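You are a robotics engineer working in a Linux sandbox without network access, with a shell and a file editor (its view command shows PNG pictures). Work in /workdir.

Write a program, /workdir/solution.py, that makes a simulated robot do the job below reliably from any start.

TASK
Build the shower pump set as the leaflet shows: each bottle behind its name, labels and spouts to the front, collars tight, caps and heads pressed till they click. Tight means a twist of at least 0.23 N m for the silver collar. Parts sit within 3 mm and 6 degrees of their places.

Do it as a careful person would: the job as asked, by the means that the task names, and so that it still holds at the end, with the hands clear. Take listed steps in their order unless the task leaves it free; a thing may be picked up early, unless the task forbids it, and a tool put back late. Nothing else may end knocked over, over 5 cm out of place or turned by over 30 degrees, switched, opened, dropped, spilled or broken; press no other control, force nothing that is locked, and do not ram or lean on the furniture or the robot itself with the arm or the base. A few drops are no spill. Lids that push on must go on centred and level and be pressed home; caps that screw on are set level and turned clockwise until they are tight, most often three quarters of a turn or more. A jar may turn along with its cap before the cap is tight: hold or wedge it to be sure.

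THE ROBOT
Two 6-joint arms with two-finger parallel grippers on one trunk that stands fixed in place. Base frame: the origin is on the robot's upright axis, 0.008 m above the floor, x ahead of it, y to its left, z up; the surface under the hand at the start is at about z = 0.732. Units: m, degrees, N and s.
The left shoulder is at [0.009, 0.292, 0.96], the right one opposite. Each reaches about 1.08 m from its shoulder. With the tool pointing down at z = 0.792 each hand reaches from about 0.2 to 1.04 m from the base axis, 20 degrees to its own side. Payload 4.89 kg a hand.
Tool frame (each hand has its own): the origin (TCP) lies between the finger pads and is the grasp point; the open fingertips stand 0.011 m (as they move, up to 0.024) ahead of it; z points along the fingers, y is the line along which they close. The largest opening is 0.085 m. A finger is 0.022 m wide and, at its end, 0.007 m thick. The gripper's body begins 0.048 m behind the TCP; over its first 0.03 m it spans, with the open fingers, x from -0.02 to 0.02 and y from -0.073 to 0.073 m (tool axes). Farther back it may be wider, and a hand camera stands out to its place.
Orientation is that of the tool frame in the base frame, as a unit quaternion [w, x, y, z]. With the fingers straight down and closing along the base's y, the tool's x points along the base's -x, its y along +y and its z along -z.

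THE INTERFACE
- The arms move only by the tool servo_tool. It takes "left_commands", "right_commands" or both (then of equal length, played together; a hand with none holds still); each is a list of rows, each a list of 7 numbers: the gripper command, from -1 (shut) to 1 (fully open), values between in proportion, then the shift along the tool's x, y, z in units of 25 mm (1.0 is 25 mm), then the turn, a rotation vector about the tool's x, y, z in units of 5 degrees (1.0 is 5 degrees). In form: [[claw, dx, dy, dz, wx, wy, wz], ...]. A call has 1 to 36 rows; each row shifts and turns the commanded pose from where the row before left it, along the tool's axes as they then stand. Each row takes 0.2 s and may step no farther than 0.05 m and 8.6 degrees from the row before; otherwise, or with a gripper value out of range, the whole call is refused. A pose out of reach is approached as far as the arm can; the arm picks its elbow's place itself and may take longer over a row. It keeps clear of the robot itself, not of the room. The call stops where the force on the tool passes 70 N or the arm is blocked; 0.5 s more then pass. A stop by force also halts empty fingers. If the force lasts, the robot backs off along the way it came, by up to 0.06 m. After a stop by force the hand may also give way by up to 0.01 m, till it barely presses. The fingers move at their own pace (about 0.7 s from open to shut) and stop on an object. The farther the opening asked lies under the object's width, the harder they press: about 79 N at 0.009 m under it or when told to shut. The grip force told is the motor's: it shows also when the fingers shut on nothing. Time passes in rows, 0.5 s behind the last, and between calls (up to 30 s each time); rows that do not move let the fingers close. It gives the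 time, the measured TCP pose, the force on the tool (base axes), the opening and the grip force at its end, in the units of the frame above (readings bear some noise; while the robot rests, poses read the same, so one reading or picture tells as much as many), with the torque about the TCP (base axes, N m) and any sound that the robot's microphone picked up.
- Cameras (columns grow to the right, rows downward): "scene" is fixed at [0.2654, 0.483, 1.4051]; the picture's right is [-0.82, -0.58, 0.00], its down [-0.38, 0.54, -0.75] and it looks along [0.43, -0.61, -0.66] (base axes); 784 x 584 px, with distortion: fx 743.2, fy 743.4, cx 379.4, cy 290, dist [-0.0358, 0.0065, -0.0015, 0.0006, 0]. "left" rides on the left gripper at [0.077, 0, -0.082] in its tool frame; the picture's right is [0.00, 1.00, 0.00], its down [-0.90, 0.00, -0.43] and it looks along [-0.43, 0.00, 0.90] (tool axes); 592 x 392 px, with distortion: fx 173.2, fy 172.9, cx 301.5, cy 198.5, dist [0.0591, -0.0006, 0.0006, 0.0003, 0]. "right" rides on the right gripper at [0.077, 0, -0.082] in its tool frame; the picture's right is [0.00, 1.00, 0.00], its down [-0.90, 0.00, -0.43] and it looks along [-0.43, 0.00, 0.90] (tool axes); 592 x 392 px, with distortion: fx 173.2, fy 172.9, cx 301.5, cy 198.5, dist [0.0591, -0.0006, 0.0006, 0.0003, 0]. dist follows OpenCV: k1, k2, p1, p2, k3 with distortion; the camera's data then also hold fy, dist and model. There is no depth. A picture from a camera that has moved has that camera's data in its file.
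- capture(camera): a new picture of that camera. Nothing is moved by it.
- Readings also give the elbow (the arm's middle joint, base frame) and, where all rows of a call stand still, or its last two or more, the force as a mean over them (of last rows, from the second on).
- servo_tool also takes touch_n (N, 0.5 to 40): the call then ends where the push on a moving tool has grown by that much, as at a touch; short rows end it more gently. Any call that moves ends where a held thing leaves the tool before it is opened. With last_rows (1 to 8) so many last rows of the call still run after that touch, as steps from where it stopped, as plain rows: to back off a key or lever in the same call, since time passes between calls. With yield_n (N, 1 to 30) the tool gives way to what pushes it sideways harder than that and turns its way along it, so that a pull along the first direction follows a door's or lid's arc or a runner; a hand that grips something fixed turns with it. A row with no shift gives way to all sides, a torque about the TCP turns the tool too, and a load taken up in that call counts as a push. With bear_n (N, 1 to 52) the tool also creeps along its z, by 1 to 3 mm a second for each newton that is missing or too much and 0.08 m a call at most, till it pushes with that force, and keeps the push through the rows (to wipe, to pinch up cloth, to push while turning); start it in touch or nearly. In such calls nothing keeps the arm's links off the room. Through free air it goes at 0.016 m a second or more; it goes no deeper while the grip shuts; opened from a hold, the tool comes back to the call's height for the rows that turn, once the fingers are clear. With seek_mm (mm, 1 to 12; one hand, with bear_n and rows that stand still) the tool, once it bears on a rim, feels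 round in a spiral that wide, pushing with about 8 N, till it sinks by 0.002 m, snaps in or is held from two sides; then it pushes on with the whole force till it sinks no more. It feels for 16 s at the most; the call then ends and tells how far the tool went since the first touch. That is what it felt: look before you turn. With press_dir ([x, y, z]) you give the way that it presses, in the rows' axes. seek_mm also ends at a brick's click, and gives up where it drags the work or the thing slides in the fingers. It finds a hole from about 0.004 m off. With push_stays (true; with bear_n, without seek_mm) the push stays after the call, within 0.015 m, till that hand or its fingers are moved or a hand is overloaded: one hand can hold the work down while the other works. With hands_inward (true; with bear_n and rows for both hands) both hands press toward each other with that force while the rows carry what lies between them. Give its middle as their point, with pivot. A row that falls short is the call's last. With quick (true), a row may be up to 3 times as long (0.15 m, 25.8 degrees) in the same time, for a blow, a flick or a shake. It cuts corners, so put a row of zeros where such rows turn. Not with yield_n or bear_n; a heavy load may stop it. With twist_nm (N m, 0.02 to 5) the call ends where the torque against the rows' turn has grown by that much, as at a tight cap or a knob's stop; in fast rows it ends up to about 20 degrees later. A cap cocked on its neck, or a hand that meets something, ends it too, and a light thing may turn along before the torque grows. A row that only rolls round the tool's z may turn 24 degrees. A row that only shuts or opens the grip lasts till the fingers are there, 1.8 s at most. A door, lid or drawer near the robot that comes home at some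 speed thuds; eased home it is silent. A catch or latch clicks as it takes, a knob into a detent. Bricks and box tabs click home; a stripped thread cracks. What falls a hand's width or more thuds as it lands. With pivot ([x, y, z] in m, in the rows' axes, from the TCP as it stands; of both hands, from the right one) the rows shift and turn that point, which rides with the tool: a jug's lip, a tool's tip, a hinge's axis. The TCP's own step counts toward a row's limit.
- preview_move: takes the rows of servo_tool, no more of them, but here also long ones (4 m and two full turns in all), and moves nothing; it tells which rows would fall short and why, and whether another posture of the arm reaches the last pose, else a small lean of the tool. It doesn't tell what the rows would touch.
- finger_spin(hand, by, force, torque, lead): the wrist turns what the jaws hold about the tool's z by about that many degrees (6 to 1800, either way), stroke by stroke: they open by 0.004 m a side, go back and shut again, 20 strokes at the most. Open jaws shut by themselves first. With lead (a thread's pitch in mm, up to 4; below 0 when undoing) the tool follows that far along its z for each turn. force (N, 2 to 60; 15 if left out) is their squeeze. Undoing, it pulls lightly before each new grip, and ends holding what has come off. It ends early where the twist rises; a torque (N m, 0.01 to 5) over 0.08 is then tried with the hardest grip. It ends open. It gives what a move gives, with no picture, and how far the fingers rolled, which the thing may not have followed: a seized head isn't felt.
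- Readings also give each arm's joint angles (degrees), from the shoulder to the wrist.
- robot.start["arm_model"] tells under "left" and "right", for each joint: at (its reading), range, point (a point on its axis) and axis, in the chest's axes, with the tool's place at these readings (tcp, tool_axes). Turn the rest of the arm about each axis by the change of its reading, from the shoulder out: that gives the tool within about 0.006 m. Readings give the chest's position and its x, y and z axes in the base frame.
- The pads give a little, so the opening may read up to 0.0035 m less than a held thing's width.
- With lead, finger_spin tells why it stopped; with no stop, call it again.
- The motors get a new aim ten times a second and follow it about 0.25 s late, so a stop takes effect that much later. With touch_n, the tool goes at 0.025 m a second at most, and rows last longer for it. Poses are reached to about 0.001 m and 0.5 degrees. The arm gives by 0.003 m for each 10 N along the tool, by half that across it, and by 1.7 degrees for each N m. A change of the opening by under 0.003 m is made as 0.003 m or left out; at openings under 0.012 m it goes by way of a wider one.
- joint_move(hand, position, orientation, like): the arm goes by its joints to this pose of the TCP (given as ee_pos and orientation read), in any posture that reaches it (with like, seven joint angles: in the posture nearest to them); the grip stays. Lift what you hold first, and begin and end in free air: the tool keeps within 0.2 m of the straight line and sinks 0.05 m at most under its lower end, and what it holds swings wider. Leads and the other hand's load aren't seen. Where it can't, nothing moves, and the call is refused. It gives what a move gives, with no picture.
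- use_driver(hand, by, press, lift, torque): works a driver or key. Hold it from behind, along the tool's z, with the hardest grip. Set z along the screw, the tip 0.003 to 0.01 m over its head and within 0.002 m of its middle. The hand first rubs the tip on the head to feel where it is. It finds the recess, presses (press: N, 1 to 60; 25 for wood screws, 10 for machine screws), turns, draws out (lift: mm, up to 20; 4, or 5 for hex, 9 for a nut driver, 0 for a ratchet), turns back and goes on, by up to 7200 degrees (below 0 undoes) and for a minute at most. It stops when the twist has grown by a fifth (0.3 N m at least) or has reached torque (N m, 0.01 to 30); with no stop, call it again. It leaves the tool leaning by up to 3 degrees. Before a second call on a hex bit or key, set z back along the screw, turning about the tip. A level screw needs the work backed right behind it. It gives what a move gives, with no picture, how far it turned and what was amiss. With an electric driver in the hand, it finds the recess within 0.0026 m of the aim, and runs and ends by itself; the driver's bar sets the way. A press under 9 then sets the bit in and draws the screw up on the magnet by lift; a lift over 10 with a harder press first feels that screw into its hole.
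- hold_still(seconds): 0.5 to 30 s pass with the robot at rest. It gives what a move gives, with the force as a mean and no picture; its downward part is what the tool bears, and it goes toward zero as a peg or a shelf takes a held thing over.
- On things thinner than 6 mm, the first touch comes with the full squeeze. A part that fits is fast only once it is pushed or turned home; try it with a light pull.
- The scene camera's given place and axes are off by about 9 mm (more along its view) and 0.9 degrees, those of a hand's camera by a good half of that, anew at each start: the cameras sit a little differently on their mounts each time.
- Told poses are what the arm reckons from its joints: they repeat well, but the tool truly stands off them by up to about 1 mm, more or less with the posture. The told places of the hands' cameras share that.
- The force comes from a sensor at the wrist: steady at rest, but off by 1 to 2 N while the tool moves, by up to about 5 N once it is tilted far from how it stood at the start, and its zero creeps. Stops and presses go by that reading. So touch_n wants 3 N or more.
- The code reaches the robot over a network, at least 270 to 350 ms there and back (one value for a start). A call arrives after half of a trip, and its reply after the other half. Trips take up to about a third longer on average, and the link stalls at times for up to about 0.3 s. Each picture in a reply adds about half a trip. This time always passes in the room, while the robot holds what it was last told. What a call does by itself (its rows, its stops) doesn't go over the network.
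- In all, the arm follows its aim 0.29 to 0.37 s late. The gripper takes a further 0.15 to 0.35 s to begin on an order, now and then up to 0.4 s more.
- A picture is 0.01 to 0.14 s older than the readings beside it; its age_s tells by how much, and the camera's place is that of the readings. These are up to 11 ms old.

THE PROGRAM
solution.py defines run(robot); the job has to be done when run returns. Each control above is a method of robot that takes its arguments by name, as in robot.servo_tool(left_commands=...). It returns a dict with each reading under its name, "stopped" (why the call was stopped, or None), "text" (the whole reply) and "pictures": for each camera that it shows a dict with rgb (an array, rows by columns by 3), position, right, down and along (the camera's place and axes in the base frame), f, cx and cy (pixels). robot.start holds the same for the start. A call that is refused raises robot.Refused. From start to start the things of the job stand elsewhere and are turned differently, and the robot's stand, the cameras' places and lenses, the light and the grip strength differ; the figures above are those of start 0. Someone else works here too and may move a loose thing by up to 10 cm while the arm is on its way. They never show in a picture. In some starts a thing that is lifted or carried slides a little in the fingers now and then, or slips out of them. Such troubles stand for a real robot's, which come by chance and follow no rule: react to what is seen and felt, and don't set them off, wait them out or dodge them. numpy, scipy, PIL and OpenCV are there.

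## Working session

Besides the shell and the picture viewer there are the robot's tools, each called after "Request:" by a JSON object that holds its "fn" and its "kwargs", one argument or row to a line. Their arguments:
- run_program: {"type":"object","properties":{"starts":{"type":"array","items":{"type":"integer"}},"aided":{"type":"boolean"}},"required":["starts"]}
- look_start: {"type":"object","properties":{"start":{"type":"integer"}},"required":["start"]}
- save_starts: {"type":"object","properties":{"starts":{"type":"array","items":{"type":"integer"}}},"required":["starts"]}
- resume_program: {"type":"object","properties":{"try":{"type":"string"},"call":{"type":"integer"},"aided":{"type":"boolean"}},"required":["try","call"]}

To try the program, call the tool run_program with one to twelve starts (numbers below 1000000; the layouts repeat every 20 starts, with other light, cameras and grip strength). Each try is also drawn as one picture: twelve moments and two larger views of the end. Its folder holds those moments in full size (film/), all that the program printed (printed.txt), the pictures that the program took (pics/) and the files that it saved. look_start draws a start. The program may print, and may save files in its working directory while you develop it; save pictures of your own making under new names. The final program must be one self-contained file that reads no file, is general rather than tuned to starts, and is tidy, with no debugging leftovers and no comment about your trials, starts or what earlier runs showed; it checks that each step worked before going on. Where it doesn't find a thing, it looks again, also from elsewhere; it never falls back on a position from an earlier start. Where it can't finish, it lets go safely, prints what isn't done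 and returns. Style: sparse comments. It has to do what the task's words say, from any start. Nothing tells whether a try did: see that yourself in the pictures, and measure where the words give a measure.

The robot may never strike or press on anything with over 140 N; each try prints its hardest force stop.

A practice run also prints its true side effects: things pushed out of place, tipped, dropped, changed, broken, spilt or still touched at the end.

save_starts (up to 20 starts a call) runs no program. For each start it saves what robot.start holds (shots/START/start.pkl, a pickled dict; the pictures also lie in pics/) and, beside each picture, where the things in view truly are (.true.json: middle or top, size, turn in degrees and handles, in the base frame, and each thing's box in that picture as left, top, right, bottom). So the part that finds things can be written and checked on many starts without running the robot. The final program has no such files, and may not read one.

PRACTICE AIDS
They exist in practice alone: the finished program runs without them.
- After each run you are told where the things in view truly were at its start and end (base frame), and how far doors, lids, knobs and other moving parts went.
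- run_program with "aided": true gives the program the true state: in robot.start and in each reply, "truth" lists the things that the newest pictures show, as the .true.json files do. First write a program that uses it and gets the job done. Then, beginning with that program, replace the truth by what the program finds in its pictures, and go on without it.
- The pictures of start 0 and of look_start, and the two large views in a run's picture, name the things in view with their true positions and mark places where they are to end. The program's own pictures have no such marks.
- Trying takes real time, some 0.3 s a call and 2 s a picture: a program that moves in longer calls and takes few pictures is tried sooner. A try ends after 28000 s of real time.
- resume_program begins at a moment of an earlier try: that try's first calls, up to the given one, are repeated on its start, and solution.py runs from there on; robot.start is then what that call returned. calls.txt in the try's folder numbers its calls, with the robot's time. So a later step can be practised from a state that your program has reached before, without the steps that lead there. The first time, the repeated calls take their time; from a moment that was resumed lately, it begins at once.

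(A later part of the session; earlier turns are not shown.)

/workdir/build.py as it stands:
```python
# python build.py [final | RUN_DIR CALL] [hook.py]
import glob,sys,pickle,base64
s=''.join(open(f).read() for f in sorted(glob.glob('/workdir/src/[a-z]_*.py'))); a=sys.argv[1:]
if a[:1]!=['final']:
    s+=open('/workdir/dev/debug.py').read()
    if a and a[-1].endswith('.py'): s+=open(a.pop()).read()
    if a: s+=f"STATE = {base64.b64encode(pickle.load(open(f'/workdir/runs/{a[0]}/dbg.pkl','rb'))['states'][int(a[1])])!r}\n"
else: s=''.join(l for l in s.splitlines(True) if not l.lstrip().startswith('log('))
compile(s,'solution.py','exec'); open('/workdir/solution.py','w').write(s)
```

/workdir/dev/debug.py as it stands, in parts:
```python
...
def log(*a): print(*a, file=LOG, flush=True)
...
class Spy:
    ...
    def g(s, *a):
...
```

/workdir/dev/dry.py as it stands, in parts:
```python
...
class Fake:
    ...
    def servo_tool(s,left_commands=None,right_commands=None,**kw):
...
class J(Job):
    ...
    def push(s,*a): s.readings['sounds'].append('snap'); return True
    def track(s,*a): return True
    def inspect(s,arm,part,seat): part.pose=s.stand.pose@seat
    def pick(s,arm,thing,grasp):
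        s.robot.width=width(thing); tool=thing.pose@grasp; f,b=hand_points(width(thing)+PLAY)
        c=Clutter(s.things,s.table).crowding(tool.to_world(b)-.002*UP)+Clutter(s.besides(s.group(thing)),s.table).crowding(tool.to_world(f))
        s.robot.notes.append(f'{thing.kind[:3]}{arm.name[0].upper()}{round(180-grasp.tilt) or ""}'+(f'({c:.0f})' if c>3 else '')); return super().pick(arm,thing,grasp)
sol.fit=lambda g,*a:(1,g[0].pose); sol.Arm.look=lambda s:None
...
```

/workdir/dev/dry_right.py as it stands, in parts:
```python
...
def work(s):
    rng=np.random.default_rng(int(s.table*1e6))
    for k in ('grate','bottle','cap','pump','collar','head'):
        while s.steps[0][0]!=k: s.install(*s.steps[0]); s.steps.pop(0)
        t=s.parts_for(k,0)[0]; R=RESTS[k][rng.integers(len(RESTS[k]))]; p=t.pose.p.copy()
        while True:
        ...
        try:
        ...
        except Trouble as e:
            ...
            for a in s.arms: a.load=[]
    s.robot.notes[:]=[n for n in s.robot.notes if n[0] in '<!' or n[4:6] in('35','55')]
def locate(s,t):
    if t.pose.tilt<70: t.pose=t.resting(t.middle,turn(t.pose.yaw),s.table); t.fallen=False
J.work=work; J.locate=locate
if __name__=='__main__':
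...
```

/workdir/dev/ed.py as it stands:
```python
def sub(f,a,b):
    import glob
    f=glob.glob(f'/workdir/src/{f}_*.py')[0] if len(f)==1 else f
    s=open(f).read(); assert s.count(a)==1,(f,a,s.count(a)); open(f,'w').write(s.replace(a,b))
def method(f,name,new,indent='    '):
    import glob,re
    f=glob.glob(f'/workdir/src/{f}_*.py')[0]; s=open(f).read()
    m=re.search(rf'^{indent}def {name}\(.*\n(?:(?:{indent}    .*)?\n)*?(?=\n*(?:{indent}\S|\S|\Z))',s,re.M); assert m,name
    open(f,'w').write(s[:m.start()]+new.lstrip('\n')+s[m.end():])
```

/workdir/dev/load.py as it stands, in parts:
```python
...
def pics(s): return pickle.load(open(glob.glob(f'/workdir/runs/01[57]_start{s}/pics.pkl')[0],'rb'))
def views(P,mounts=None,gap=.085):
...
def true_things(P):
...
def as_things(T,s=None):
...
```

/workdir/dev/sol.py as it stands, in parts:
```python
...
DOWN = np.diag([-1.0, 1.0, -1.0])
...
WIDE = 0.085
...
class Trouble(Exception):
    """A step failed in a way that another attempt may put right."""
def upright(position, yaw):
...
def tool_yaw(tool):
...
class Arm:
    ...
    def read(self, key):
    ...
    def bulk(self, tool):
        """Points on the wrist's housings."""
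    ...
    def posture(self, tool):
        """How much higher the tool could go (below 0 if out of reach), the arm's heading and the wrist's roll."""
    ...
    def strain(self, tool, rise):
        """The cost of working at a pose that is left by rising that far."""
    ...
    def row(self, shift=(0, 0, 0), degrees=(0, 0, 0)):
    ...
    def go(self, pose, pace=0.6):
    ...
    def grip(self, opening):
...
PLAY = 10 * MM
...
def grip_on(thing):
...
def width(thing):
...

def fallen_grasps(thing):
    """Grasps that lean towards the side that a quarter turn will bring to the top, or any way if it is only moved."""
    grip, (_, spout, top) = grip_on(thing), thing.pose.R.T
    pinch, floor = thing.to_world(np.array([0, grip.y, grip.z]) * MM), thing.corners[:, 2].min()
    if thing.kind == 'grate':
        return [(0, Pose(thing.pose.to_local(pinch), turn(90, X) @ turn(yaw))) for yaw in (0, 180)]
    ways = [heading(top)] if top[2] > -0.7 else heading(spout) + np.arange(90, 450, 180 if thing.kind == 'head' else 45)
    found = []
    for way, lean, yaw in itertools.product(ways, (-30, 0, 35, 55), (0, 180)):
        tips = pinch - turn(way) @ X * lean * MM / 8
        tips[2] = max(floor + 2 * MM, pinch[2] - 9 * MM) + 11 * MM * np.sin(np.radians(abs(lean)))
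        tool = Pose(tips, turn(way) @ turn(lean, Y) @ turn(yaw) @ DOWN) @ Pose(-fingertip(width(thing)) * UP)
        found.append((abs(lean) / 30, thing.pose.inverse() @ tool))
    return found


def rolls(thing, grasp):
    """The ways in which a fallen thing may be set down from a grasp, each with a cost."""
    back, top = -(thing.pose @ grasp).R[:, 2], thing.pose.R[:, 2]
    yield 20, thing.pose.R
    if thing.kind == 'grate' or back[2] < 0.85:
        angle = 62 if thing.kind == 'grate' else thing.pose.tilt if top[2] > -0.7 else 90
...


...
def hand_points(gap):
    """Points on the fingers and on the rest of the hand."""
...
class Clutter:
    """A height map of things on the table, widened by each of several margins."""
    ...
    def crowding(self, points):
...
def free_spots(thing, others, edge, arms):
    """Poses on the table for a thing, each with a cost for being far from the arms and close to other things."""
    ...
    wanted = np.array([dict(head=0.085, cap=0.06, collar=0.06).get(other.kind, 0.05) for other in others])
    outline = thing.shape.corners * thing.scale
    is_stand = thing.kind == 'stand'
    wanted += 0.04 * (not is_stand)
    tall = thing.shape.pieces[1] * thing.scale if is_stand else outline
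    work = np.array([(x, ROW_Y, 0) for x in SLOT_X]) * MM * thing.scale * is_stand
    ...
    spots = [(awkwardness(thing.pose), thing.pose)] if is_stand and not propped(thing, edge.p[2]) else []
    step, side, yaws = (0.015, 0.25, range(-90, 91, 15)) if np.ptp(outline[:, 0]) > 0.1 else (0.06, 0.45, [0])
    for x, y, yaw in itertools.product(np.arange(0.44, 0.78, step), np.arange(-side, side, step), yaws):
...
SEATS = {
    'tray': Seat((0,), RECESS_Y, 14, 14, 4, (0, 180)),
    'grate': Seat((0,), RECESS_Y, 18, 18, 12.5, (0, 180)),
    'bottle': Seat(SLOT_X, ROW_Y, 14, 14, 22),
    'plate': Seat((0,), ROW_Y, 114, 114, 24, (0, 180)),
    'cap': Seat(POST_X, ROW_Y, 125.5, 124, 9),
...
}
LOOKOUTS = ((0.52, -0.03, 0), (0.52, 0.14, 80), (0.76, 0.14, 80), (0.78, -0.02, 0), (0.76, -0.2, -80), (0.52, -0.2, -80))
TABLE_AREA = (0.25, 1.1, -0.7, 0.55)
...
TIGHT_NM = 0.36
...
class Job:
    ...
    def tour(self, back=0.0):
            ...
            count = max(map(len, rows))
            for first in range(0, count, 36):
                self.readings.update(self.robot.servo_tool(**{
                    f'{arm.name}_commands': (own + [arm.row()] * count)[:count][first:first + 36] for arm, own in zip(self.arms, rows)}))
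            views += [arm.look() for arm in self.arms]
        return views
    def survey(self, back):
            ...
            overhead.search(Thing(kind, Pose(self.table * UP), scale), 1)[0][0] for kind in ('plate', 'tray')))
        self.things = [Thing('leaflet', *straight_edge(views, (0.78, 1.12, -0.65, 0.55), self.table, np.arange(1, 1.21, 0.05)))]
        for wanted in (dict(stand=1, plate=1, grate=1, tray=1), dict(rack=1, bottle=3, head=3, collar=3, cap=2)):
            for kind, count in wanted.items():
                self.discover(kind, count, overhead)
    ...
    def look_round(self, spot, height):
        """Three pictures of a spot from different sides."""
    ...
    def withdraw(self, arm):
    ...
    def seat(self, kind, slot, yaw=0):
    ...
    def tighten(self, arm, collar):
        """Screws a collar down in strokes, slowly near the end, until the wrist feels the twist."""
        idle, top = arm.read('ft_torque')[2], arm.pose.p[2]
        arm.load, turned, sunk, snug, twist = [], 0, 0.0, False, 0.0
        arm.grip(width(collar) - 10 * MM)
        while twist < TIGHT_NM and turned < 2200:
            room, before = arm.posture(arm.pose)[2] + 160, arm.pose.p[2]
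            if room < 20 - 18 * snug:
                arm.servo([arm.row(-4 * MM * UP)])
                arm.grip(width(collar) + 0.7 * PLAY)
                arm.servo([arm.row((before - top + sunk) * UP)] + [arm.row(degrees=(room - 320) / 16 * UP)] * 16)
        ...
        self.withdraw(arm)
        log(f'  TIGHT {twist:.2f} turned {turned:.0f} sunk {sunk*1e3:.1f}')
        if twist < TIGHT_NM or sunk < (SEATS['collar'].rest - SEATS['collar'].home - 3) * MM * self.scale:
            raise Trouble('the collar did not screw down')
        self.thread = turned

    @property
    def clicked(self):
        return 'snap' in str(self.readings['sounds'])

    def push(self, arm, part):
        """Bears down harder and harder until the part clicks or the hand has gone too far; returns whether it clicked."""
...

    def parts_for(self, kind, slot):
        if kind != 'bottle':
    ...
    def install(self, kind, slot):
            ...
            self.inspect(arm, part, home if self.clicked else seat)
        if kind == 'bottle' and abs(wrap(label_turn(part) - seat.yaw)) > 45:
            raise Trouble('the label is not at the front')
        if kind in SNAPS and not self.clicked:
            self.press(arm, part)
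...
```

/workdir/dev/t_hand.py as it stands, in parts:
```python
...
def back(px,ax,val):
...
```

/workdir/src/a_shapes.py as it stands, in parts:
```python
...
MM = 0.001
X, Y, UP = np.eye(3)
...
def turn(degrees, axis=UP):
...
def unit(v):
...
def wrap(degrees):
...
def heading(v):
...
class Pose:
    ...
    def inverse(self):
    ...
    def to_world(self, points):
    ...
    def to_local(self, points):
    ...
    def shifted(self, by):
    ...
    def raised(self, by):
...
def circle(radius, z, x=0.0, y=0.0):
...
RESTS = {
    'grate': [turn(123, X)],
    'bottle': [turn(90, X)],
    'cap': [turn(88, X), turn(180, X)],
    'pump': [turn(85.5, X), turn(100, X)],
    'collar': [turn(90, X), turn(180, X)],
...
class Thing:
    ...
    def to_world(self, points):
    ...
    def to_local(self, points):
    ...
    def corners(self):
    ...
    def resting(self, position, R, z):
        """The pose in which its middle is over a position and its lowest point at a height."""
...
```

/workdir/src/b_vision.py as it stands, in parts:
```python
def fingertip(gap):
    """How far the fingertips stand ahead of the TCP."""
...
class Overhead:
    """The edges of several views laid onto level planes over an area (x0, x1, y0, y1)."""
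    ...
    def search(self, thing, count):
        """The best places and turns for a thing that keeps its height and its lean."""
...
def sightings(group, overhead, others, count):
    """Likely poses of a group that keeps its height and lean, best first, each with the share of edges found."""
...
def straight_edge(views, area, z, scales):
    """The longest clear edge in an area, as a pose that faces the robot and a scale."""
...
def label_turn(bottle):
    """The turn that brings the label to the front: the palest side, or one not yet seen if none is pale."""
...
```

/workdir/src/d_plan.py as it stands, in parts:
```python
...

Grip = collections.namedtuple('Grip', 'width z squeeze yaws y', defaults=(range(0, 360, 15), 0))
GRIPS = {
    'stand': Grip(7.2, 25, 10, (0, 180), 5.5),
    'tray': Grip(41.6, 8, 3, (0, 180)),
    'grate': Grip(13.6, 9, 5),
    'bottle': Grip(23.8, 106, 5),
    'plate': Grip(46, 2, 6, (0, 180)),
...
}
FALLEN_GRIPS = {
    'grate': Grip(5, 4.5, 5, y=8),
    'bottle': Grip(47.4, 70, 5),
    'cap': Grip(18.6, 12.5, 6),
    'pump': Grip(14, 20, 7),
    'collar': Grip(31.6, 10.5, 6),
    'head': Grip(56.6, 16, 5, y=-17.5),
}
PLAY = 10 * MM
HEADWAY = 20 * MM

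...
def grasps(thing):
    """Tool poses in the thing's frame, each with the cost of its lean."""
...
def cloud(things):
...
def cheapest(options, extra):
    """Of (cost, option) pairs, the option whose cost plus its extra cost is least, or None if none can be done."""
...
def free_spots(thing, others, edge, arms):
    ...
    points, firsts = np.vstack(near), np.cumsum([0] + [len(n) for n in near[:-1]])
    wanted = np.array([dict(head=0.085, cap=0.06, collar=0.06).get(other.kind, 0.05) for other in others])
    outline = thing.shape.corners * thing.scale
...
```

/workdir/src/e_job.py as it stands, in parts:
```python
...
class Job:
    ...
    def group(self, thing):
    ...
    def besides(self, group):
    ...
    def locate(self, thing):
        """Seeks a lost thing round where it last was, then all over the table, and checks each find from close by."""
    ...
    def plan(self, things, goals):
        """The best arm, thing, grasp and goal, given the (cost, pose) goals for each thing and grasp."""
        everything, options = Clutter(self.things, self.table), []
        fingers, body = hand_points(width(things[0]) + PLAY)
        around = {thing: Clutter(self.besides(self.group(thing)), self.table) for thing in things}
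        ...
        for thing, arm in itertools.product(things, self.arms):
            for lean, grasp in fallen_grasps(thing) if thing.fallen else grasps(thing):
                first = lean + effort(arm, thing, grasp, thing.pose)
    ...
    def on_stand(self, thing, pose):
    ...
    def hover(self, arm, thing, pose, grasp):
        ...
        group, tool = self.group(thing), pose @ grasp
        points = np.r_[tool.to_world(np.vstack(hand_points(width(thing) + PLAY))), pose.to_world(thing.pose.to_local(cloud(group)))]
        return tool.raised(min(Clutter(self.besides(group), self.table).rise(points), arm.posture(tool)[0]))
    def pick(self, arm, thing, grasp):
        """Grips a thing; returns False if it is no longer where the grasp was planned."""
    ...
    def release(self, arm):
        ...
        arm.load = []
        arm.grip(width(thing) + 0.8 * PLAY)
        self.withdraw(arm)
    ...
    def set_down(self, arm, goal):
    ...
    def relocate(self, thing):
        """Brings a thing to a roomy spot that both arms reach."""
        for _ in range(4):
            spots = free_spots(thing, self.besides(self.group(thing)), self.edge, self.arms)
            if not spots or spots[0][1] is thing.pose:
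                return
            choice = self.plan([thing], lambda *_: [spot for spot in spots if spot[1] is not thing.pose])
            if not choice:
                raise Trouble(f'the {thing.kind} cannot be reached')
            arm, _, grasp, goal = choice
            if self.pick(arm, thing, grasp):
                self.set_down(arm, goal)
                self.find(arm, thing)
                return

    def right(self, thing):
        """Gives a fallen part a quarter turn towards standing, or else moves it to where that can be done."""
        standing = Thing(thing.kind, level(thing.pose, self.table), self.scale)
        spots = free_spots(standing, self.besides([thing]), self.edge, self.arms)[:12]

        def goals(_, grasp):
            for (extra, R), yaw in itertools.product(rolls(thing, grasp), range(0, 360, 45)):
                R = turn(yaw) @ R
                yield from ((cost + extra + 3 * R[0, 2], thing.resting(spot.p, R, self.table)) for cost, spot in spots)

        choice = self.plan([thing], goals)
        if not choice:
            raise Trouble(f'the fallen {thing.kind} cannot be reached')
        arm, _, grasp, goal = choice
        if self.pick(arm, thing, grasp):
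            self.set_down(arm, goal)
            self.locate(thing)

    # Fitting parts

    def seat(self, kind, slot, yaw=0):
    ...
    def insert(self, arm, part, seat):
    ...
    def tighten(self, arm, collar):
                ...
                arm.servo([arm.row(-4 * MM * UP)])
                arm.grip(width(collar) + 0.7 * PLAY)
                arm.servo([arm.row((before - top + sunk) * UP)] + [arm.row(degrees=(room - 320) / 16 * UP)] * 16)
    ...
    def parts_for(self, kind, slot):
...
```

```bash
cd /workdir && cat > /tmp/e1.py <<'EOF'
import sys; sys.path.insert(0,'dev')
from ed import *
sub('d','''def fallen_grasps(thing):''','''def gape(thing):
    return min(width(thing) + PLAY * (2.2 if thing.fallen else 1), WIDE)


def fallen_grasps(thing):''')
method('d','fallen_grasps','''
def fallen_grasps(thing):
    """Grasps that lean towards the side that a quarter turn will bring to the top, or any way if it is only moved."""
    grip, (_, spout, top) = grip_on(thing), thing.pose.R.T
    pinch, floor = thing.to_world(np.array([0, grip.y, grip.z]) * MM), thing.corners[:, 2].min()
    behind = Pose(-fingertip(width(thing)) * UP)
    if thing.kind == 'grate':
        return [(0, Pose(thing.pose.to_local(pinch) + x * X, turn(90, X) @ turn(yaw)) @ behind)
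                for x in (-0.025, 0.025) for yaw in (0, 180)]
    ways = [heading(top)] if top[2] > -0.7 else heading(spout) + np.arange(90, 450, 180 if thing.kind == 'head' else 45)
    found = []
    for way, lean, yaw in itertools.product(ways, (-30, 0, 35, 55), (0, 180)):
        tips = pinch - turn(way) @ X * lean * MM / 9
        tips[2] = max(floor + 2 * MM, pinch[2] - 9 * MM) + 11 * MM * np.sin(np.radians(abs(lean)))
        tool = Pose(tips, turn(way) @ turn(lean, Y) @ turn(yaw) @ DOWN) @ behind
        found.append((abs(lean) / 30, thing.pose.inverse() @ tool))
    return found
''','')
s=open('src/e_job.py').read().replace('width(things[0]) + PLAY','gape(things[0])').replace('width(thing) + PLAY','gape(thing)'); open('src/e_job.py','w').write(s)
method('e','right','''
    def right(self, thing):
        """Gives a fallen part a quarter turn towards standing, or else moves it to where that can be done."""
        spots = free_spots(thing, self.besides([thing]), self.edge, self.arms)[:12]
        fingers = hand_points(width(thing))[0]

        def goals(_, grasp):
            for (extra, R), yaw in itertools.product(rolls(thing, grasp), range(0, 360, 45)):
                pose = thing.resting(0 * UP, turn(yaw) @ R, self.table)
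                pose = pose.raised(max(self.table + 2 * MM - (pose @ grasp).to_world(fingers)[:, 2].min(), 0))
                yield from ((cost + extra + 3 * pose.R[0, 2], pose.shifted(spot.p * (1, 1, 0))) for cost, spot in spots)

        choice = self.plan([thing], goals)
        if not choice:
            raise Trouble(f'the fallen {thing.kind} cannot be reached')
        arm, _, grasp, goal = choice
        if self.pick(arm, thing, grasp):
            self.set_down(arm, goal)
            self.locate(thing)
''')
sub('d','''    if thing.kind == 'grate' or back[2] < 0.85:''','''    if thing.kind == 'grate' or thing.kind != 'pump' and back[2] < 0.85:''')
sub('d','''    outline = thing.shape.corners * thing.scale
''','''    outline = thing.shape.corners * thing.scale
    if thing.fallen:
        outline = circle(np.ptp(outline, axis=0).max() / 2, 0)
''')
sub('d','''if np.ptp(outline[:, 0]) > 0.1 else''','''if np.ptp(outline[:, 0]) > 0.1 and not thing.fallen else''')
sub('e','''        for _ in range(4):
            parts = [part for part in self.parts_for(kind, slot) if kind == 'pump' or not part.fallen]
            if parts:
                break
            self.right(self.parts_for(kind, slot)[0])
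        else:
            raise Trouble(f'the {kind} does not stand up')
        choice = self.plan(parts, goals)
        for thing in (self.stand, parts[0]):
            if not choice and thing.kind != 'pump':
                self.relocate(thing)
                choice = self.plan(parts, goals)
        if not choice:
            raise Trouble(f'no arm can bring the {kind} to its place')
''','''        for attempt in range(6):
            parts = self.parts_for(kind, slot)
            ready = [part for part in parts if not part.fallen] or parts * (kind == 'pump')
            choice = ready and self.plan(ready, goals)
            if choice:
                break
            if parts[0].fallen:
                self.right(parts[0])
            else:
                self.relocate(parts[0] if attempt % 2 and kind != 'pump' else self.stand)
        else:
            raise Trouble(f'no arm can bring the {kind} to its place')
''')
EOF
python /tmp/e1.py && head -12 dev/load.py && export OMP_NUM_THREADS=1 && time python dev/dry_right.py 20 21 22 23 24 25 2>&1 | cut -c1-400
```

```text
import glob,pickle,sys,types,numpy as np,cv2,time
sys.path.insert(0,'/workdir/dev')
from mont import mont
src=''.join(open(f).read() for f in sorted(glob.glob('/workdir/src/[a-z]_*.py')))
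open('/workdir/dev/sol.py','w').write(src)
import sol
from sol import *
sol.log=lambda *a:None
STARTS=list(range(20,40))
def pics(s): return pickle.load(open(glob.glob(f'/workdir/runs/01[57]_start{s}/pics.pkl')[0],'rb'))
def views(P,mounts=None,gap=.085):
    mounts=mounts or {h:np.zeros(6) for h in SIDES}
21 <grate123> <bottle90> botR55(7) <cap180> capR55 <pump86> <collar90> colL55 <head90> !!the fallen head cannot be reached [ 0.86 -0.23] | sim 972s calls 328 cpu 31
20 <grate123> <bottle90> !!the fallen bottle cannot be reached [0.8  0.03] <cap180> !!no arm can bring the cap to its place [ 0.62 -0.15] <pump100> <collar180> colL55 <head90> !!no arm can bring the head to its place [ 0.68 -0.09] | sim 1062s calls 382 cpu 32
23 <grate123> <bottle90> !!the fallen bottle cannot be reached [0.76 0.35] <cap180> capL55 <pump86> <collar180> colR55 <head90> heaR55 | sim 984s calls 313 cpu 35
22 <grate123> <bottle90> botL55(19) <cap180> capL55 <pump100> !!the fallen pump cannot be reached [ 0.94 -0.09] <collar180> colL55 <head180> heaL55 | sim 1168s calls 373 cpu 41
25 <grate123> <bottle90> botR55(7) <cap88> <pump86> !!the fallen pump cannot be reached [ 1.05 -0.28] <collar90> colL55 <head180> !!no arm can bring the head to its place [ 0.68 -0.09] | sim 1032s calls 358 cpu 30
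24 <grate123> <bottle90> !!no arm can bring the bottle to its place [ 0.68 -0.09] <cap180> !!no arm can bring the cap to its place [ 0.68 -0.09] <pump86> <collar180> colL55 <head180> !!no arm can bring the head to its place [ 0.68 -0.03] | sim 1248s calls 445 cpu 38
real	1m44.676s
user	3m16.827s
sys	0m8.055s
```

```bash
cd /workdir && cat > /tmp/diag.py <<'EOF'
import sys; sys.path.insert(0,'dev')
from dry import *
R=Fake(); j=J(R); table=.732; C=Clutter([],table)
def why(arm,tool,t):
    f,b=hand_points(gape(t)); hr,_,roll=arm.posture(tool); w=''
    if hr<0.03: w+='R'
    if abs(roll)>160: w+='r'
    if C.crowding(tool.to_world(f))==np.inf: w+='f'
    if C.crowding(tool.to_world(b)-.002*UP)==np.inf: w+='b'
    if C.crowding(arm.bulk(tool)-.01*UP)==np.inf: w+='W'
    return w or 'ok'
for k in ('cap',):
  for p in ((.55,-.1),(.68,-.09),(.85,-.2)):
    print(k,p)
    for way in range(0,360,45):
        t=Thing(k,Pose(),1); t.fallen=True; t.pose=t.resting(np.r_[p,0],turn(way+90)@RESTS[k][0],table)
        print(f'{heading(t.pose.R[:,2]):5.0f}',' | '.join(' '.join(f'{why(a,t.pose@g,t):3}' for _,g in fallen_grasps(t)[4:]) for a in j.arms))
EOF
python /tmp/diag.py
```

```text
cap (0.55, -0.1)
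   -0 ok  ok  R   Rrb | ok  r   ok  rb 
   45 ok  ok  ok  b   | ok  r   ok  rb 
   90 ok  ok  ok  b   | ok  ok  ok  b  
  135 r   ok  r   b   | ok  ok  ok  b  
  180 ok  ok  ok  b   | ok  ok  r   b  
 -135 ok  ok  ok  b   | ok  ok  ok  b  
  -90 ok  ok  R   Rb  | ok  ok  ok  b  
  -45 ok  r   R   Rrb | ok  ok  ok  b  
cap (0.68, -0.09)
   -0 R   R   R   Rrb | ok  r   R   Rrb
   45 ok  ok  ok  b   | ok  r   R   Rrb
   90 ok  ok  ok  b   | ok  ok  ok  b  
  135 r   ok  r   b   | ok  ok  ok  b  
  180 ok  ok  ok  b   | r   ok  r   b  
 -135 ok  ok  ok  b   | ok  ok  ok  b  
  -90 R   R   R   Rb  | ok  ok  ok  b  
  -45 R   Rr  R   Rrb | ok  ok  ok  b  
cap (0.85, -0.2)
   -0 R   R   R   Rrb | R   Rr  R   Rrb
   45 R   R   R   Rb  | R   R   R   Rrb
   90 R   R   ok  b   | ok  ok  R   Rb 
  135 r   ok  r   b   | ok  ok  ok  b  
  180 ok  ok  ok  b   | r   ok  r   b  
 -135 R   R   R   Rb  | ok  ok  ok  b  
  -90 R   R   R   Rb  | ok  ok  ok  b  
  -45 R   Rr  R   Rrb | R   R   R   Rb 
```

```bash
cd /workdir && cat > /tmp/e2.py <<'EOF'
import sys; sys.path.insert(0,'dev')
from ed import *
sub('d',"""'width z squeeze yaws y', defaults=(range(0, 360, 15), 0))""","""'width z squeeze yaws y play', defaults=(range(0, 360, 15), 0, 10))""")
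s=open('src/d_plan.py').read(); a=s.index('FALLEN_GRIPS = {'); b=s.index('HEADWAY = ')
open('src/d_plan.py','w').write(s[:a]+'''FALLEN_GRIPS = {
    'grate': Grip(5, 4.5, 5, y=6, play=22),
    'bottle': Grip(47.4, 70, 5, play=12),
    'cap': Grip(18.6, 12.5, 6, play=14),
    'pump': Grip(14, 20, 7, play=16),
    'collar': Grip(31.6, 10.5, 6, play=14),
    'head': Grip(56.6, 16, 5, y=-17.5, play=12),
}
'''+s[b:])
sub('d','min(width(thing) + PLAY * (2.2 if thing.fallen else 1), WIDE)','width(thing) + grip_on(thing).play * MM')
method('d','rolls','''
def rolled(thing, grasp):
    """How a fallen thing is turned once the hand has swung over to lean the other way; None if the grasp can't do that."""
    back = -(thing.pose @ grasp).R[:, 2]
    if thing.kind == 'grate' or back[2] < 0.85:
        angle = 66 if thing.kind == 'grate' else thing.pose.tilt if thing.pose.tilt < 135 else 90
        return turn(angle, unit(np.cross(back, UP))) @ thing.pose.R
    return None
''','')
sub('d','if top[2] > -0.7 else heading','if thing.pose.tilt < 135 else heading')
s=open('src/e_job.py').read().replace('width(thing) + 0.8 * PLAY','gape(thing) - 2 * MM').replace('width(collar) + 0.7 * PLAY','gape(collar) - 3 * MM'); open('src/e_job.py','w').write(s)
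method('e','plan','''
    def efforts(self, things):
        """A function for what it costs an arm to hold one of these things, by a grasp, at a pose."""
        everything = Clutter(self.things, self.table)
        around = {thing: Clutter(self.besides(self.group(thing)), self.table) for thing in things}
        fingers, body = hand_points(gape(things[0]))
        outline = things[0].pose.to_local(cloud(self.group(things[0])))

        @functools.cache
        def access(thing, pose, grasp):
            tool = pose @ grasp
            cost = (everything if pose is thing.pose else around[thing]).crowding(tool.to_world(body) - 2 * MM * UP)
            if self.on_stand(thing, pose):
                facing = tool.R[:, 1] @ self.stand.pose.R[:, 0]
                cost += 2 * (1 - abs(facing)) + 0.5 * (1 + facing)
            else:
                cost += around[thing].crowding(tool.to_world(fingers))
            return cost, tool, around[thing].rise(np.r_[tool.to_world(np.r_[fingers, body]), pose.to_world(outline)])

        def effort(arm, thing, grasp, pose):
            if arm.strain(pose @ grasp, 0) == np.inf:
                return np.inf
            cost, tool, rise = access(thing, pose, grasp)
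            return cost + arm.strain(tool, rise) + around[thing].crowding(arm.bulk(tool) - 10 * MM * UP)

        return effort

    def plan(self, things, goals):
        """The best arm, thing, grasp and goal, given the (cost, pose) goals for each thing and grasp."""
        effort, options = self.efforts(things), []
        for thing, arm in itertools.product(things, self.arms):
            for lean, grasp in fallen_grasps(thing) if thing.fallen else grasps(thing):
                first = lean + effort(arm, thing, grasp, thing.pose)
                for cost, goal in goals(thing, grasp) if first < np.inf else ():
                    options.append((first + cost + np.linalg.norm(goal.p - thing.pose.p), (arm, thing, grasp, goal)))
        return cheapest(options, lambda option: effort(*option))
''')
method('e','right','''
    def right(self, thing):
        """Gives a fallen part a quarter turn towards standing, or else makes room for that."""
        spots = free_spots(thing, self.besides([thing]), self.edge, self.arms)[:20]
        effort, fingers = self.efforts([thing]), hand_points(width(thing))[0]
        leaning = [grasp for _, grasp in fallen_grasps(thing) if rolled(thing, grasp) is not None]
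        if thing.kind == 'pump':
            leaning = [grasp for grasp in leaning if grasp.tilt > 125]

        def places(R):
            for (cost, spot), yaw in itertools.product(spots, range(0, 360, 45)):
                yield cost, thing.resting(spot.p, turn(yaw) @ R, self.table)

        def turned(_, grasp):
            R = rolled(thing, grasp)
            if R is None or thing.kind == 'pump':
                return []
            dip = max(2 * MM - (thing.resting(UP, R, 0) @ grasp).to_world(fingers)[:, 2].min(), 0)
            return [(cost, pose.raised(dip)) for cost, pose in places(R)]

        choice = self.plan([thing], turned)
        if not choice:
            handy = [(cost + min(effort(arm, thing, grasp, pose) for arm in self.arms for grasp in leaning), pose)
                     for cost, pose in places(thing.pose.R)]
            choice = self.plan([thing], lambda *_: handy)
        if not choice:
            self.make_room(thing)
        elif self.pick(*choice[:3]):
            self.set_down(choice[0], choice[3])
            self.locate(thing)

    def make_room(self, thing):
        def distance(other):
            return np.linalg.norm((cloud([other]) - thing.middle)[:, :2], axis=1).min()

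        movable = [other for other in self.besides(self.built[1:] + [thing]) if other.kind in GRIPS and other.kind != 'pump']
        if distance(min(movable, key=distance)) > 0.12:
            raise Trouble(f'the {thing.kind} cannot be reached')
        self.relocate(min(movable, key=distance))
''')
sub('d',"""dict(head=0.085, cap=0.06, collar=0.06).get(other.kind, 0.05) for other""","""0.12 if other.fallen else dict(head=0.085, cap=0.06, collar=0.06).get(other.kind, 0.05) for other""")
sub('dev/dry.py','hand_points(width(thing)+PLAY)','hand_points(gape(thing))')
sub('dev/dry.py','{round(180-grasp.tilt) or ""}','{"*"*thing.fallen}{round(180-tool.tilt) or ""}')
sub('dev/dry_right.py',"n[4:6] in('35','55')","'*' in n")
open('dev/dry_right.py','w').write(open('dev/dry_right.py').read()) if 0 else None
sub('dev/dry_right.py',"J.work=work;","def mr(s,t): s.robot.notes.append('<room>'); Job.make_room(s,t)\nJ.make_room=mr; J.work=work;")
EOF
python /tmp/e2.py && grep -n PLAY src/*.py; export OMP_NUM_THREADS=1 && time python dev/dry_right.py 20 21 22 23 24 25 26 27 2>&1 | cut -c1-400
```

```text
21 <grate123> graR*33 <bottle90> botL* botR*35 <cap180> capR*35 capL*35 <pump86> pumR* pumR*35 <collar90> colL*35 <head90> <room> !!the head cannot be reached [ 0.86 -0.23] | sim 991s calls 333 cpu 33
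20 <grate123> graL*33 <bottle90> <room> botL*35 <cap180> capR*35 capL*35 <pump100> <room> <room> <room> !!the pump cannot be reached [ 0.68 -0.44] <collar180> colL*35 colL*35 <head90> heaR*35 | sim 1062s calls 357 cpu 37
22 <grate123> graL*33 <bottle90> botL* botL*35(7) <cap180> capR*35 capL*35 <pump100> <room> !!the pump cannot be reached [ 0.94 -0.09] <collar180> colL*35 colL*35 <head180> heaL*35 heaL*35 | sim 1142s calls 362 cpu 43
23 <grate123> graL*33 <bottle90> <room> botL*35(7) <cap180> capR*35 capR*35 <pump86> pumR*35 <collar180> colL*35 colL*35 <head90> heaL* heaL*35 | sim 1117s calls 363 cpu 42
25 <grate123> graL*33 <bottle90> botL* botR*35 <cap88> capL*35 <pump86> <room> !!the pump cannot be reached [ 1.05 -0.28] <collar90> colL*35 <head180> heaR*35 heaR*35 | sim 974s calls 328 cpu 29
24 <grate123> graL*33 <bottle90> botL* botL*35(7) <cap180> capR*55 capL*35 <pump86> pumR* pumL*35 <collar180> colL*35 colL*35 <head180> heaR*35 heaR*35 | sim 1106s calls 370 cpu 40
26 <grate123> graL*33 <bottle90> botL* botL*35(7) <cap88> capR*35 <pump86> <room> <room> !!the pump cannot be reached [ 0.77 -0.44] <collar180> colL*35 colL*35 <head90> heaR*35 | sim 1058s calls 346 cpu 35
27 <grate123> graL*33 <bottle90> botL* botL*35 <cap88> <room> <room> !!the cap cannot be reached [ 0.77 -0.39] <pump86> pumR*30 pumL*35 <collar90> colL* colL*35 <head180> heaR*35 heaR* heaL*35 | sim 1135s calls 371 cpu 37
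real	2m32.962s
user	4m48.706s
sys	0m4.970s
```

```bash
cd /workdir && ls runs/019_start44; cat runs/019_start*/printed.txt | cut -c1-110 | sort | uniq -c | sort -rn | head -30; grep -h "left the tool" runs/019_start*/log.txt | cut -c1-170
```

```text
calls.txt
dbg.pkl
film
film.png
log.txt
pics
printed.txt
solution.py
      2 Stopped: the plate does not go into its seat. Not fitted: plate 1, cap 1, cap 2, pump 1, pump 2, pump 3, colla
      2 @174 ('plate', 0) Trying again: the plate does not go into its seat.
      1 Stopped: the tray was not found. Not fitted: tray 1, grate 1, bottle 1, bottle 2, bottle 3, plate 1, cap 1, ca
      1 Stopped: the stand was not found. Not fitted: bottle 1, bottle 2, bottle 3, plate 1, cap 1, cap 2, pump 1, pum
      1 Stopped: the plate was not found. Not fitted: plate 1, cap 1, cap 2, pump 1, pump 2, pump 3, collar 1, collar 
      1 Stopped: the plate has moved. Not fitted: plate 1, cap 1, cap 2, pump 1, pump 2, pump 3, collar 1, collar 2, c
      1 Stopped: the head was not found. Not fitted: head 3
      1 @89 ('bottle', 0) Trying again: the stand was not found.
      1 @81 ('bottle', 0) Trying again: the stand was not found.
      1 @73 ('bottle', 0) Trying again: the stand was not found.
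      1 @65 ('bottle', 0) Trying again: the stand was not found.
      1 @57 ('bottle', 0) Trying again: the part slipped out.
      1 @52 ('tray', 0) Trying again: the tray was not found.
      1 @472 ('head', 2) Trying again: the head was not found.
      1 @463 ('head', 2) Trying again: the head was not found.
      1 @454 ('head', 2) Trying again: the head was not found.
      1 @445 ('head', 2) Trying again: the head was not found.
      1 @44 ('tray', 0) Trying again: the tray was not gripped.
      1 @437 ('head', 2) Trying again: the head does not sit right.
      1 @432 ('plate', 0) Trying again: the plate does not go into its seat.
      1 @379 ('plate', 0) Trying again: the plate has moved.
      1 @371 ('plate', 0) Trying again: the plate does not go into its seat.
      1 @367 ('plate', 0) Trying again: the plate does not go into its seat.
      1 @344 ('plate', 0) Trying again: the plate does not go into its seat.
      1 @34 ('tray', 0) Trying again: the tray has moved.
      1 @306 ('plate', 0) Trying again: the plate does not go into its seat.
      1 @301 ('plate', 0) Trying again: the plate does not go into its seat.
      1 @30 ('tray', 0) Trying again: the tray has moved.
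      1 @288 ('plate', 0) Trying again: the plate does not go into its seat.
      1 @26 ('tray', 0) Trying again: the part slipped out.
   #57 t141 l travel n23 g0 -> 594.2 -120.2 826.7 y-88.8 F -0.1 -0.1 0.0 T -0.01 gap 0.0/31 stopped in row 14 (left hand): the held thing left the tool; the comma 
   #26 t71 l travel n21 g36 -> 497.4 -81.5 913.1 y-78.7 F -0.3 -0.2 0.2 T 0.0 gap 36.4/0 stopped in row 7 (left hand): the held thing left the tool; the comman thud
   #174 t345 l travel n29 g39 -> 575.8 117.0 929.1 y-21.1 F 0.7 0.0 0.0 T 0.0 gap 39.6/0 stopped in row 7 (left hand): the held thing left the tool; the comman thud
```

```bash
cd /workdir && cat > /tmp/e3.py <<'EOF'
import sys; sys.path.insert(0,'dev')
from ed import *
sub('e','''            for first in range(0, count, 36):
                self.readings.update(self.robot.servo_tool(**{
                    f'{arm.name}_commands': (own + [arm.row()] * count)[:count][first:first + 36] for arm, own in zip(self.arms, rows)}))
''','''            left, right = (own + [arm.row()] * (count - len(own)) for arm, own in zip(self.arms, rows))
            for k in range(0, count, 36):
                self.readings.update(self.robot.servo_tool(left_commands=left[k:k + 36], right_commands=right[k:k + 36]))
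                if self.readings['stopped']:
                    raise Trouble(self.readings['stopped'])
''')
sub('e','''        idle, top = arm.read('ft_torque')[2], arm.pose.p[2]
        arm.load, turned, sunk, snug, twist = [], 0, 0.0, False, 0.0
''','''        arm.load, turned, sunk, snug, twist = [], 0, 0.0, False, 0.0
        square = upright(collar.to_world(GRIPS['collar'].z * MM * UP), tool_yaw(arm.pose)).raised(fingertip(width(collar)))
        if np.linalg.norm((square.p - arm.pose.p) * (1, 1, 0.5)) > 1.5 * MM or arm.pose.tilt < 178:
            arm.grip(gape(collar))
            arm.go(square)
        idle, top = arm.read('ft_torque')[2], arm.pose.p[2]
''')
sub('e','''        arm.grip(gape(collar) - 3 * MM)
        collar.pose = collar.pose.raised(-sunk)
        self.withdraw(arm)
        log(f'  TIGHT {twist:.2f} turned {turned:.0f} sunk {sunk*1e3:.1f}')
        if twist < TIGHT_NM or sunk < (SEATS['collar'].rest - SEATS['collar'].home - 3) * MM * self.scale:
            raise Trouble('the collar did not screw down')
        self.thread = turned
''','''        log(f'  TIGHT {twist:.2f} turned {turned:.0f} sunk {sunk*1e3:.1f}')
        tight = twist >= TIGHT_NM and sunk > (SEATS['collar'].rest - SEATS['collar'].home - 3.5) * MM * self.scale
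        if not tight:
            self.readings.update(self.robot.finger_spin(hand=arm.name, by=-min(turned + 90, 1500), force=40, lead=-3, torque=1))
        arm.grip(gape(collar) - 3 * MM)
        self.withdraw(arm)
        if not tight:
            raise Trouble('the collar did not screw down')
        self.thread = turned
''')
sub('e','''        if kind == 'bottle' and abs(wrap(label_turn(part) - seat.yaw)) > 45:
            raise Trouble('the label is not at the front')
''','''        if kind == 'bottle':
            self.check_label(part, round(seat.yaw) % 360)
''')
sub('e','''    def parts_for(self''','''    def check_label(self, bottle, front):
        if not bottle.colours[front]:
            self.look_round(bottle.middle - 0.14 * self.stand.pose.R[:, 1], 0.2)
        if label_turn(bottle) != front:
            raise Trouble('the label is not at the front')

    def parts_for(self''')
sub('dev/dry.py',"    def track(s,*a)","    def check_label(s,*a): pass\n    def track(s,*a)")
sub('dev/dry_right.py',"p=t.pose.p.copy()","p=t.pose.p.copy(); p=(p+s.stand.pose.p)/2 if k=='pump' else p")
EOF
python /tmp/e3.py; grep -h TIGHT runs/019_start*/log.txt | tr '\n' ';'; grep -h -A1 "collar" runs/019_start4[1237]/log.txt | grep "held_at collar" | cut -c1-90 | head -20; export OMP_NUM_THREADS=1 && time python dev/dry.py 2>&1 | cut -c1-260
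```

```text
  TIGHT 0.36 turned 1029 sunk 7.4;  TIGHT 0.59 turned 1051 sunk 7.9;  TIGHT 0.61 turned 1052 sunk 9.1;  TIGHT 0.60 turned 1124 sunk 8.9;  TIGHT 0.37 turned 1166 sunk 9.2;  TIGHT 0.39 turned 1212 sunk 10.7;  TIGHT 0.42 turned 1266 sunk 10.9;  TIGHT 0.40 turned 1266 sunk 9.7;  TIGHT 0.45 turned 1266 sunk 10.7;  TIGHT 0.40 turned 1143 sunk 10.6;  TIGHT 0.39 turned 1140 sunk 9.1;  TIGHT 0.40 turned 1143 sunk 9.3;  TIGHT 0.41 turned 1344 sunk 11.4;  TIGHT 0.39 turned 1381 sunk 11.4;  TIGHT 0.40 turned 1364 sunk 10.0;  TIGHT 0.43 turned 1181 sunk 9.2;  TIGHT 0.37 turned 1200 sunk 8.3;  TIGHT 0.39 turned 1201 sunk 8.2;  fit205 @244 held_at collar 0.69 d 0.2 -0.1 -0.3 r 0.0 -0.0 -0.0
  fit206 @244 held_at collar 0.71 d 1.6 -0.0 -2.1 r 0.0 -0.8 -0.0
  fit209 @247 held_at collar 0.58 d 0.3 -0.4 -0.2 r 0.0 0.1 -0.0
  fit210 @247 held_at collar 0.62 d 2.1 -0.3 -2.4 r 0.0 -1.0 -0.0
  fit223 @284 held_at collar 0.64 d 0.3 -0.3 -0.3 r 0.0 -0.0 -0.0
  fit224 @284 held_at collar 0.70 d 2.0 -0.2 -2.5 r 0.0 -1.2 -0.0
  fit227 @287 held_at collar 0.61 d 0.3 0.0 -0.2 r 0.0 0.2 -0.0
  fit228 @287 held_at collar 0.63 d 1.7 0.1 -1.9 r 0.0 -0.6 0.0
  fit245 @326 held_at collar 0.74 d 0.0 -0.2 -0.3 r -0.0 -0.0 0.0
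  fit246 @326 held_at collar 0.78 d 1.4 -0.1 -2.1 r -0.0 -1.0 0.0
  fit249 @329 held_at collar 0.63 d 0.2 -0.2 -0.2 r -0.0 0.1 -0.0
  fit250 @329 held_at collar 0.65 d 1.4 -0.1 -1.7 r -0.0 -0.7 -0.0
  fit200 @253 held_at collar 0.73 d 0.4 0.1 -0.3 r -0.0 0.1 0.0
  fit201 @253 held_at collar 0.74 d 1.3 0.1 -1.5 r -0.0 -0.6 0.0
  fit204 @256 held_at collar 0.74 d 0.4 -0.1 -0.2 r -0.0 -0.1 -0.0
  fit205 @256 held_at collar 0.76 d 1.2 -0.1 -1.4 r -0.0 -0.7 -0.0
  fit222 @299 held_at collar 0.81 d 0.2 -0.1 -0.3 r -0.0 0.2 0.0
  fit223 @299 held_at collar 0.83 d 1.1 -0.1 -1.6 r -0.0 -0.3 -0.0
  fit226 @302 held_at collar 0.84 d 0.4 -0.0 -0.2 r -0.0 -0.1 -0.0
  fit227 @302 held_at collar 0.86 d 1.1 -0.0 -1.3 r -0.0 -0.7 0.0
21 traL graR staL10 botL botL botL plaL10 capL capR pumR10 pumR10 pumR10 colL colL colL heaR heaR heaR | sim 761s calls 261 cpu 28
20 traL graL staL botL botL botL plaL capL capR pumR pumR pumR colL colL colL heaR heaR heaR | sim 746s calls 256 cpu 28
23 traL graL staL botL botL botL plaL capR capL pumR10 pumR20 pumR20 colL colL colL heaL heaL heaL | sim 872s calls 272 cpu 38
22 traL graR staL botL botL botL plaL capR capL pumR20 pumR20 pumR20 colL colL colL heaR heaR heaR | sim 886s calls 269 cpu 39
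25 traL graL10 staL botL botL botL plaL capL capR pumR10 pumR pumR colL colL colL heaR heaL heaR10 | sim 763s calls 261 cpu 27
24 traL graL staL botL botL botL plaL capL capR pumR pumR pumR colL colL colL heaR heaR heaR | sim 762s calls 259 cpu 33
26 traR graR staR botL10 botL10 botL plaL capR capL pumR pumR pumR colL colL colL heaR heaR10 heaR10 | sim 822s calls 265 cpu 31
27 traR graR staR botL botL10 botL10 plaL capR capL pumR pumR pumR colL colL colL heaR heaR heaR | sim 809s calls 267 cpu 27
28 traL graL staL botR botL botL plaL capL capR10 pumR pumR pumR colL colL colL heaL heaR heaR | sim 757s calls 259 cpu 26
29 traL graL botL10 botL botL plaL capL capR pumR pumR pumR colR colL colL heaR heaR heaR | sim 752s calls 251 cpu 28
30 traR graR staR botL botL botL plaL capL capR pumR pumR pumR colL colL colL heaR heaR10 heaR10 | sim 754s calls 258 cpu 27
31 traL graL botL botL botL plaR capL capL pumR10 pumR pumR colL colL colL heaL heaL heaL10 | sim 725s calls 247 cpu 29
32 traR graR10 staR botR botL botL plaL capR capL pumR pumR pumR colL colL colL heaR heaR heaR | sim 815s calls 264 cpu 28
33 traR graR staL10 botL20 botL botL plaL capL capR pumR10 pumR10 pumR10 colL colL colL heaR heaR heaR | sim 763s calls 260 cpu 26
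34 traR10 graR10 staR10 botL botL botL20 plaL capR capL pumR pumR pumR colL colL colL heaR heaR heaR | sim 886s calls 276 cpu 27
35 traR graR staR botL10 botL botL plaL capR capL pumR pumR pumR colL colL colL heaL heaR heaR10 | sim 853s calls 270 cpu 31
36 traR graR10 staR botL10 botL botL plaL capL capR pumR pumR pumR colL colL colL heaL heaL heaR | sim 767s calls 260 cpu 29
37 traL graL staL botL botL botL10 plaL capL capR pumR10 pumR pumR colL colL colL heaR heaR heaR | sim 749s calls 258 cpu 29
38 traL graR staL botL botR botL10 plaL capL capR10 pumR pumR pumR colL colR colR heaL heaR heaR | sim 821s calls 269 cpu 29
39 traL graL botL botL botL plaL capR capL pumR pumR pumR colL colL colL heaR heaL heaL | sim 800s calls 258 cpu 29
real	4m58.266s
user	9m26.633s
sys	0m16.863s
```

```bash
cd /workdir && export OMP_NUM_THREADS=1 && cat dev/t_survey.py && time python dev/t_survey.py 2>&1 | cut -c1-200
```

```text
from load import *
import os
START=pickle.load(open('shots/0/start.pkl','rb')); START.pop('pictures'); D=pickle.load(open('dev/det.pkl','rb'))
def one(s):
    t0=time.time(); P=pics(s)[:12]; j=Job(types.SimpleNamespace(start=START)); j.tour=lambda b=0:views(P,{a.name:a.mount for a in j.arms})[0]
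    try: j.survey(0)
    except Trouble as e: return print(s,e,flush=True)
    T,sc,z=as_things(true_things(P)); e=[(min(np.linalg.norm((t.pose.p-u.pose.p)[:2]) for u in j.things if u.kind==t.kind)*1e3,t.kind) for t in T+[Thing(k,Pose(p),1) for k,p,_,_ in D[s][1] if k=='cap']]
    print(s,f'scale {(j.scale/sc-1)*100:.1f}% z {(j.table-z)*1e3:.1f} med {np.median([a for a,_ in e]):.1f} worst {max(e)[0]:.1f} {max(e)[1]} {time.time()-t0:.0f}s',flush=True)
if __name__=='__main__':
    import multiprocessing as mp; cv2.setNumThreads(1); mp.Pool(2).map(one,[int(a) for a in sys.argv[1:]] or STARTS,1)
21 scale -0.0% z -0.1 med 0.8 worst 1.6 head 33s
20 scale -0.2% z 0.1 med 1.1 worst 1.9 head 33s
23 scale -0.2% z -0.7 med 0.7 worst 1.6 head 31s
22 scale -0.0% z 0.0 med 0.9 worst 1.9 plate 31s
25 scale -0.0% z 0.2 med 0.5 worst 1.0 head 32s
24 scale -0.1% z -0.2 med 0.7 worst 7.7 grate 33s
26 scale -0.3% z -0.1 med 0.5 worst 0.8 stand 32s
27 scale -0.1% z -0.2 med 0.5 worst 1.9 pump 33s
28 scale -0.2% z -0.0 med 0.5 worst 372.1 cap 35s
29 scale -0.2% z -0.5 med 0.5 worst 13.4 grate 34s
31 scale 0.1% z -0.8 med 1.3 worst 1.9 collar 32s
30 scale -0.1% z 0.2 med 0.7 worst 7.7 grate 34s
32 scale -0.2% z 0.2 med 0.5 worst 1.3 head 32s
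33 scale -0.1% z -0.1 med 0.5 worst 1.2 head 32s
34 scale -0.3% z 0.1 med 0.6 worst 1.7 head 32s
35 scale -0.1% z -0.9 med 0.6 worst 0.9 pump 33s
36 scale -0.1% z -0.5 med 0.9 worst 1.9 head 32s
37 scale 0.1% z 0.2 med 0.7 worst 1.0 collar 32s
38 scale 0.1% z -0.4 med 0.5 worst 0.8 stand 32s
39 scale -0.2% z -0.8 med 0.7 worst 1.4 pump 33s
real	5m28.493s
user	10m38.588s
sys	0m5.479s
```

```bash
cd /workdir && sed -n 12,72p dev/load.py | grep -n "^def " ; cat > /tmp/t_grate.py <<'EOF'
import sys; sys.path.insert(0,'dev')
from load import *
D=pickle.load(open('dev/det.pkl','rb'))
def one(s):
    P=pics(s)[:12]; V,M=views(P,D[s][0]); T,sc,z=as_things(true_things(P)); g=[t for t in T if t.kind=='grate'][0]; p0=g.pose; out=[]
    o=Overhead(V,TABLE_AREA)
    for k in (1,.985,1.015):
        g.scale=sc*k; g.pose=p0
        out.append(' '.join(f'{p0.to_local(p.p)[0]*1e3:.0f}:{a:.2f}' for a,p in o.search(g,3))+' -> '+' '.join(f'{p0.to_local(p.p)[0]*1e3:.0f}:{a:.2f}' for a,p in sightings([g],o,[t for t in T if t is not g],6)[:3]))
    print(s,' | '.join(out),flush=True)
import multiprocessing as mp; cv2.setNumThreads(1); mp.Pool(2).map(one,[24,29,30,21,22,35],1)
EOF
OMP_NUM_THREADS=1 python /tmp/t_grate.py
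```

```text
6:def true_things(P):
12:def as_things(T,s=None):
24:def overlay(v,things,k=2,crop=None,others=None):
35:def truth_cal(V,M,th,free=.5,rounds=(50,1,0,0)):
48:def geo0():
51:def rect(v,t,o,ex,ey,x0,x1,y0,y1,res,tick=10):
60:def side(v,t,r,z0,z1,res,o=(0,0,0),tick=10):
29 -1:0.63 14:0.61 -14:0.58 -> -0:0.70 14:0.63 -14:0.62 | -1:0.62 14:0.60 -14:0.58 -> -0:0.69 13:0.62 -14:0.61 | -1:0.60 14:0.58 -14:0.55 -> -0:0.63 14:0.57 -14:0.56
24 -1:0.63 16:0.57 -16:0.57 -> 0:0.70 -15:0.61 15:0.60 | -1:0.63 -16:0.57 31:0.54 -> 0:0.68 -15:0.61 -30:0.57 | -1:0.62 -16:0.56 31:0.53 -> -0:0.62 -16:0.56 -31:0.53
30 -1:0.64 13:0.59 -15:0.58 -> -1:0.70 14:0.62 -15:0.62 | -1:0.62 13:0.58 -15:0.56 -> -0:0.69 14:0.61 -14:0.62 | -1:0.61 13:0.56 -15:0.56 -> -1:0.63 13:0.57 -15:0.57
21 1:0.64 -15:0.58 15:0.57 -> 0:0.74 -14:0.66 14:0.67 | 1:0.62 -13:0.57 13:0.55 -> -0:0.73 -14:0.65 14:0.66 | 1:0.61 -15:0.56 15:0.55 -> 0:0.68 -14:0.61 15:0.62
22 1:0.63 15:0.55 -29:0.53 -> 1:0.65 16:0.56 -29:0.53 | 1:0.63 15:0.57 -13:0.55 -> 1:0.63 16:0.55 -14:0.56 | 1:0.60 15:0.54 -29:0.51 -> 1:0.60 16:0.52 -29:0.50
35 0:0.65 14:0.58 -14:0.57 -> -0:0.67 -15:0.60 15:0.59 | 0:0.63 14:0.58 -14:0.57 -> -0:0.67 -15:0.61 15:0.59 | 0:0.61 14:0.55 -14:0.54 -> -0:0.59 -15:0.55 15:0.53
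```

```bash
cd /workdir && cat > /tmp/e4.py <<'EOF'
import sys; sys.path.insert(0,'dev')
from ed import *
sub('e','''        self.things = [Thing('leaflet', *straight_edge(views, (0.78, 1.12, -0.65, 0.55), self.table, np.arange(1, 1.21, 0.05)))]
        for wanted in (dict(stand=1, plate=1, grate=1, tray=1), dict(rack=1, bottle=3, head=3, collar=3, cap=2)):
''','''        leaflet = Thing('leaflet', *straight_edge(views, (0.78, 1.12, -0.65, 0.55), self.table, np.arange(1, 1.21, 0.05)))
        for wanted in (LARGE_THINGS, LARGE_THINGS | OTHER_THINGS):
            self.things = [leaflet]
''')
sub('e','''LOOKOUTS = (''','''LARGE_THINGS = dict(stand=1, plate=1, grate=1, tray=1)
OTHER_THINGS = dict(rack=1, bottle=3, head=3, collar=3, cap=2)
LOOKOUTS = (''')
EOF
python /tmp/e4.py; export OMP_NUM_THREADS=1; time python dev/t_survey.py 24 29 30 22 2>&1 | cut -c1-200; python build.py
```

```text
29 scale -0.2% z -0.5 med 0.4 worst 0.9 head 38s
24 scale -0.1% z -0.2 med 0.6 worst 1.5 head 38s
22 scale -0.0% z 0.0 med 0.9 worst 1.9 plate 37s
30 scale -0.2% z 0.2 med 0.6 worst 1.0 plate 38s
real	1m16.384s
user	2m28.072s
sys	0m1.659s
```

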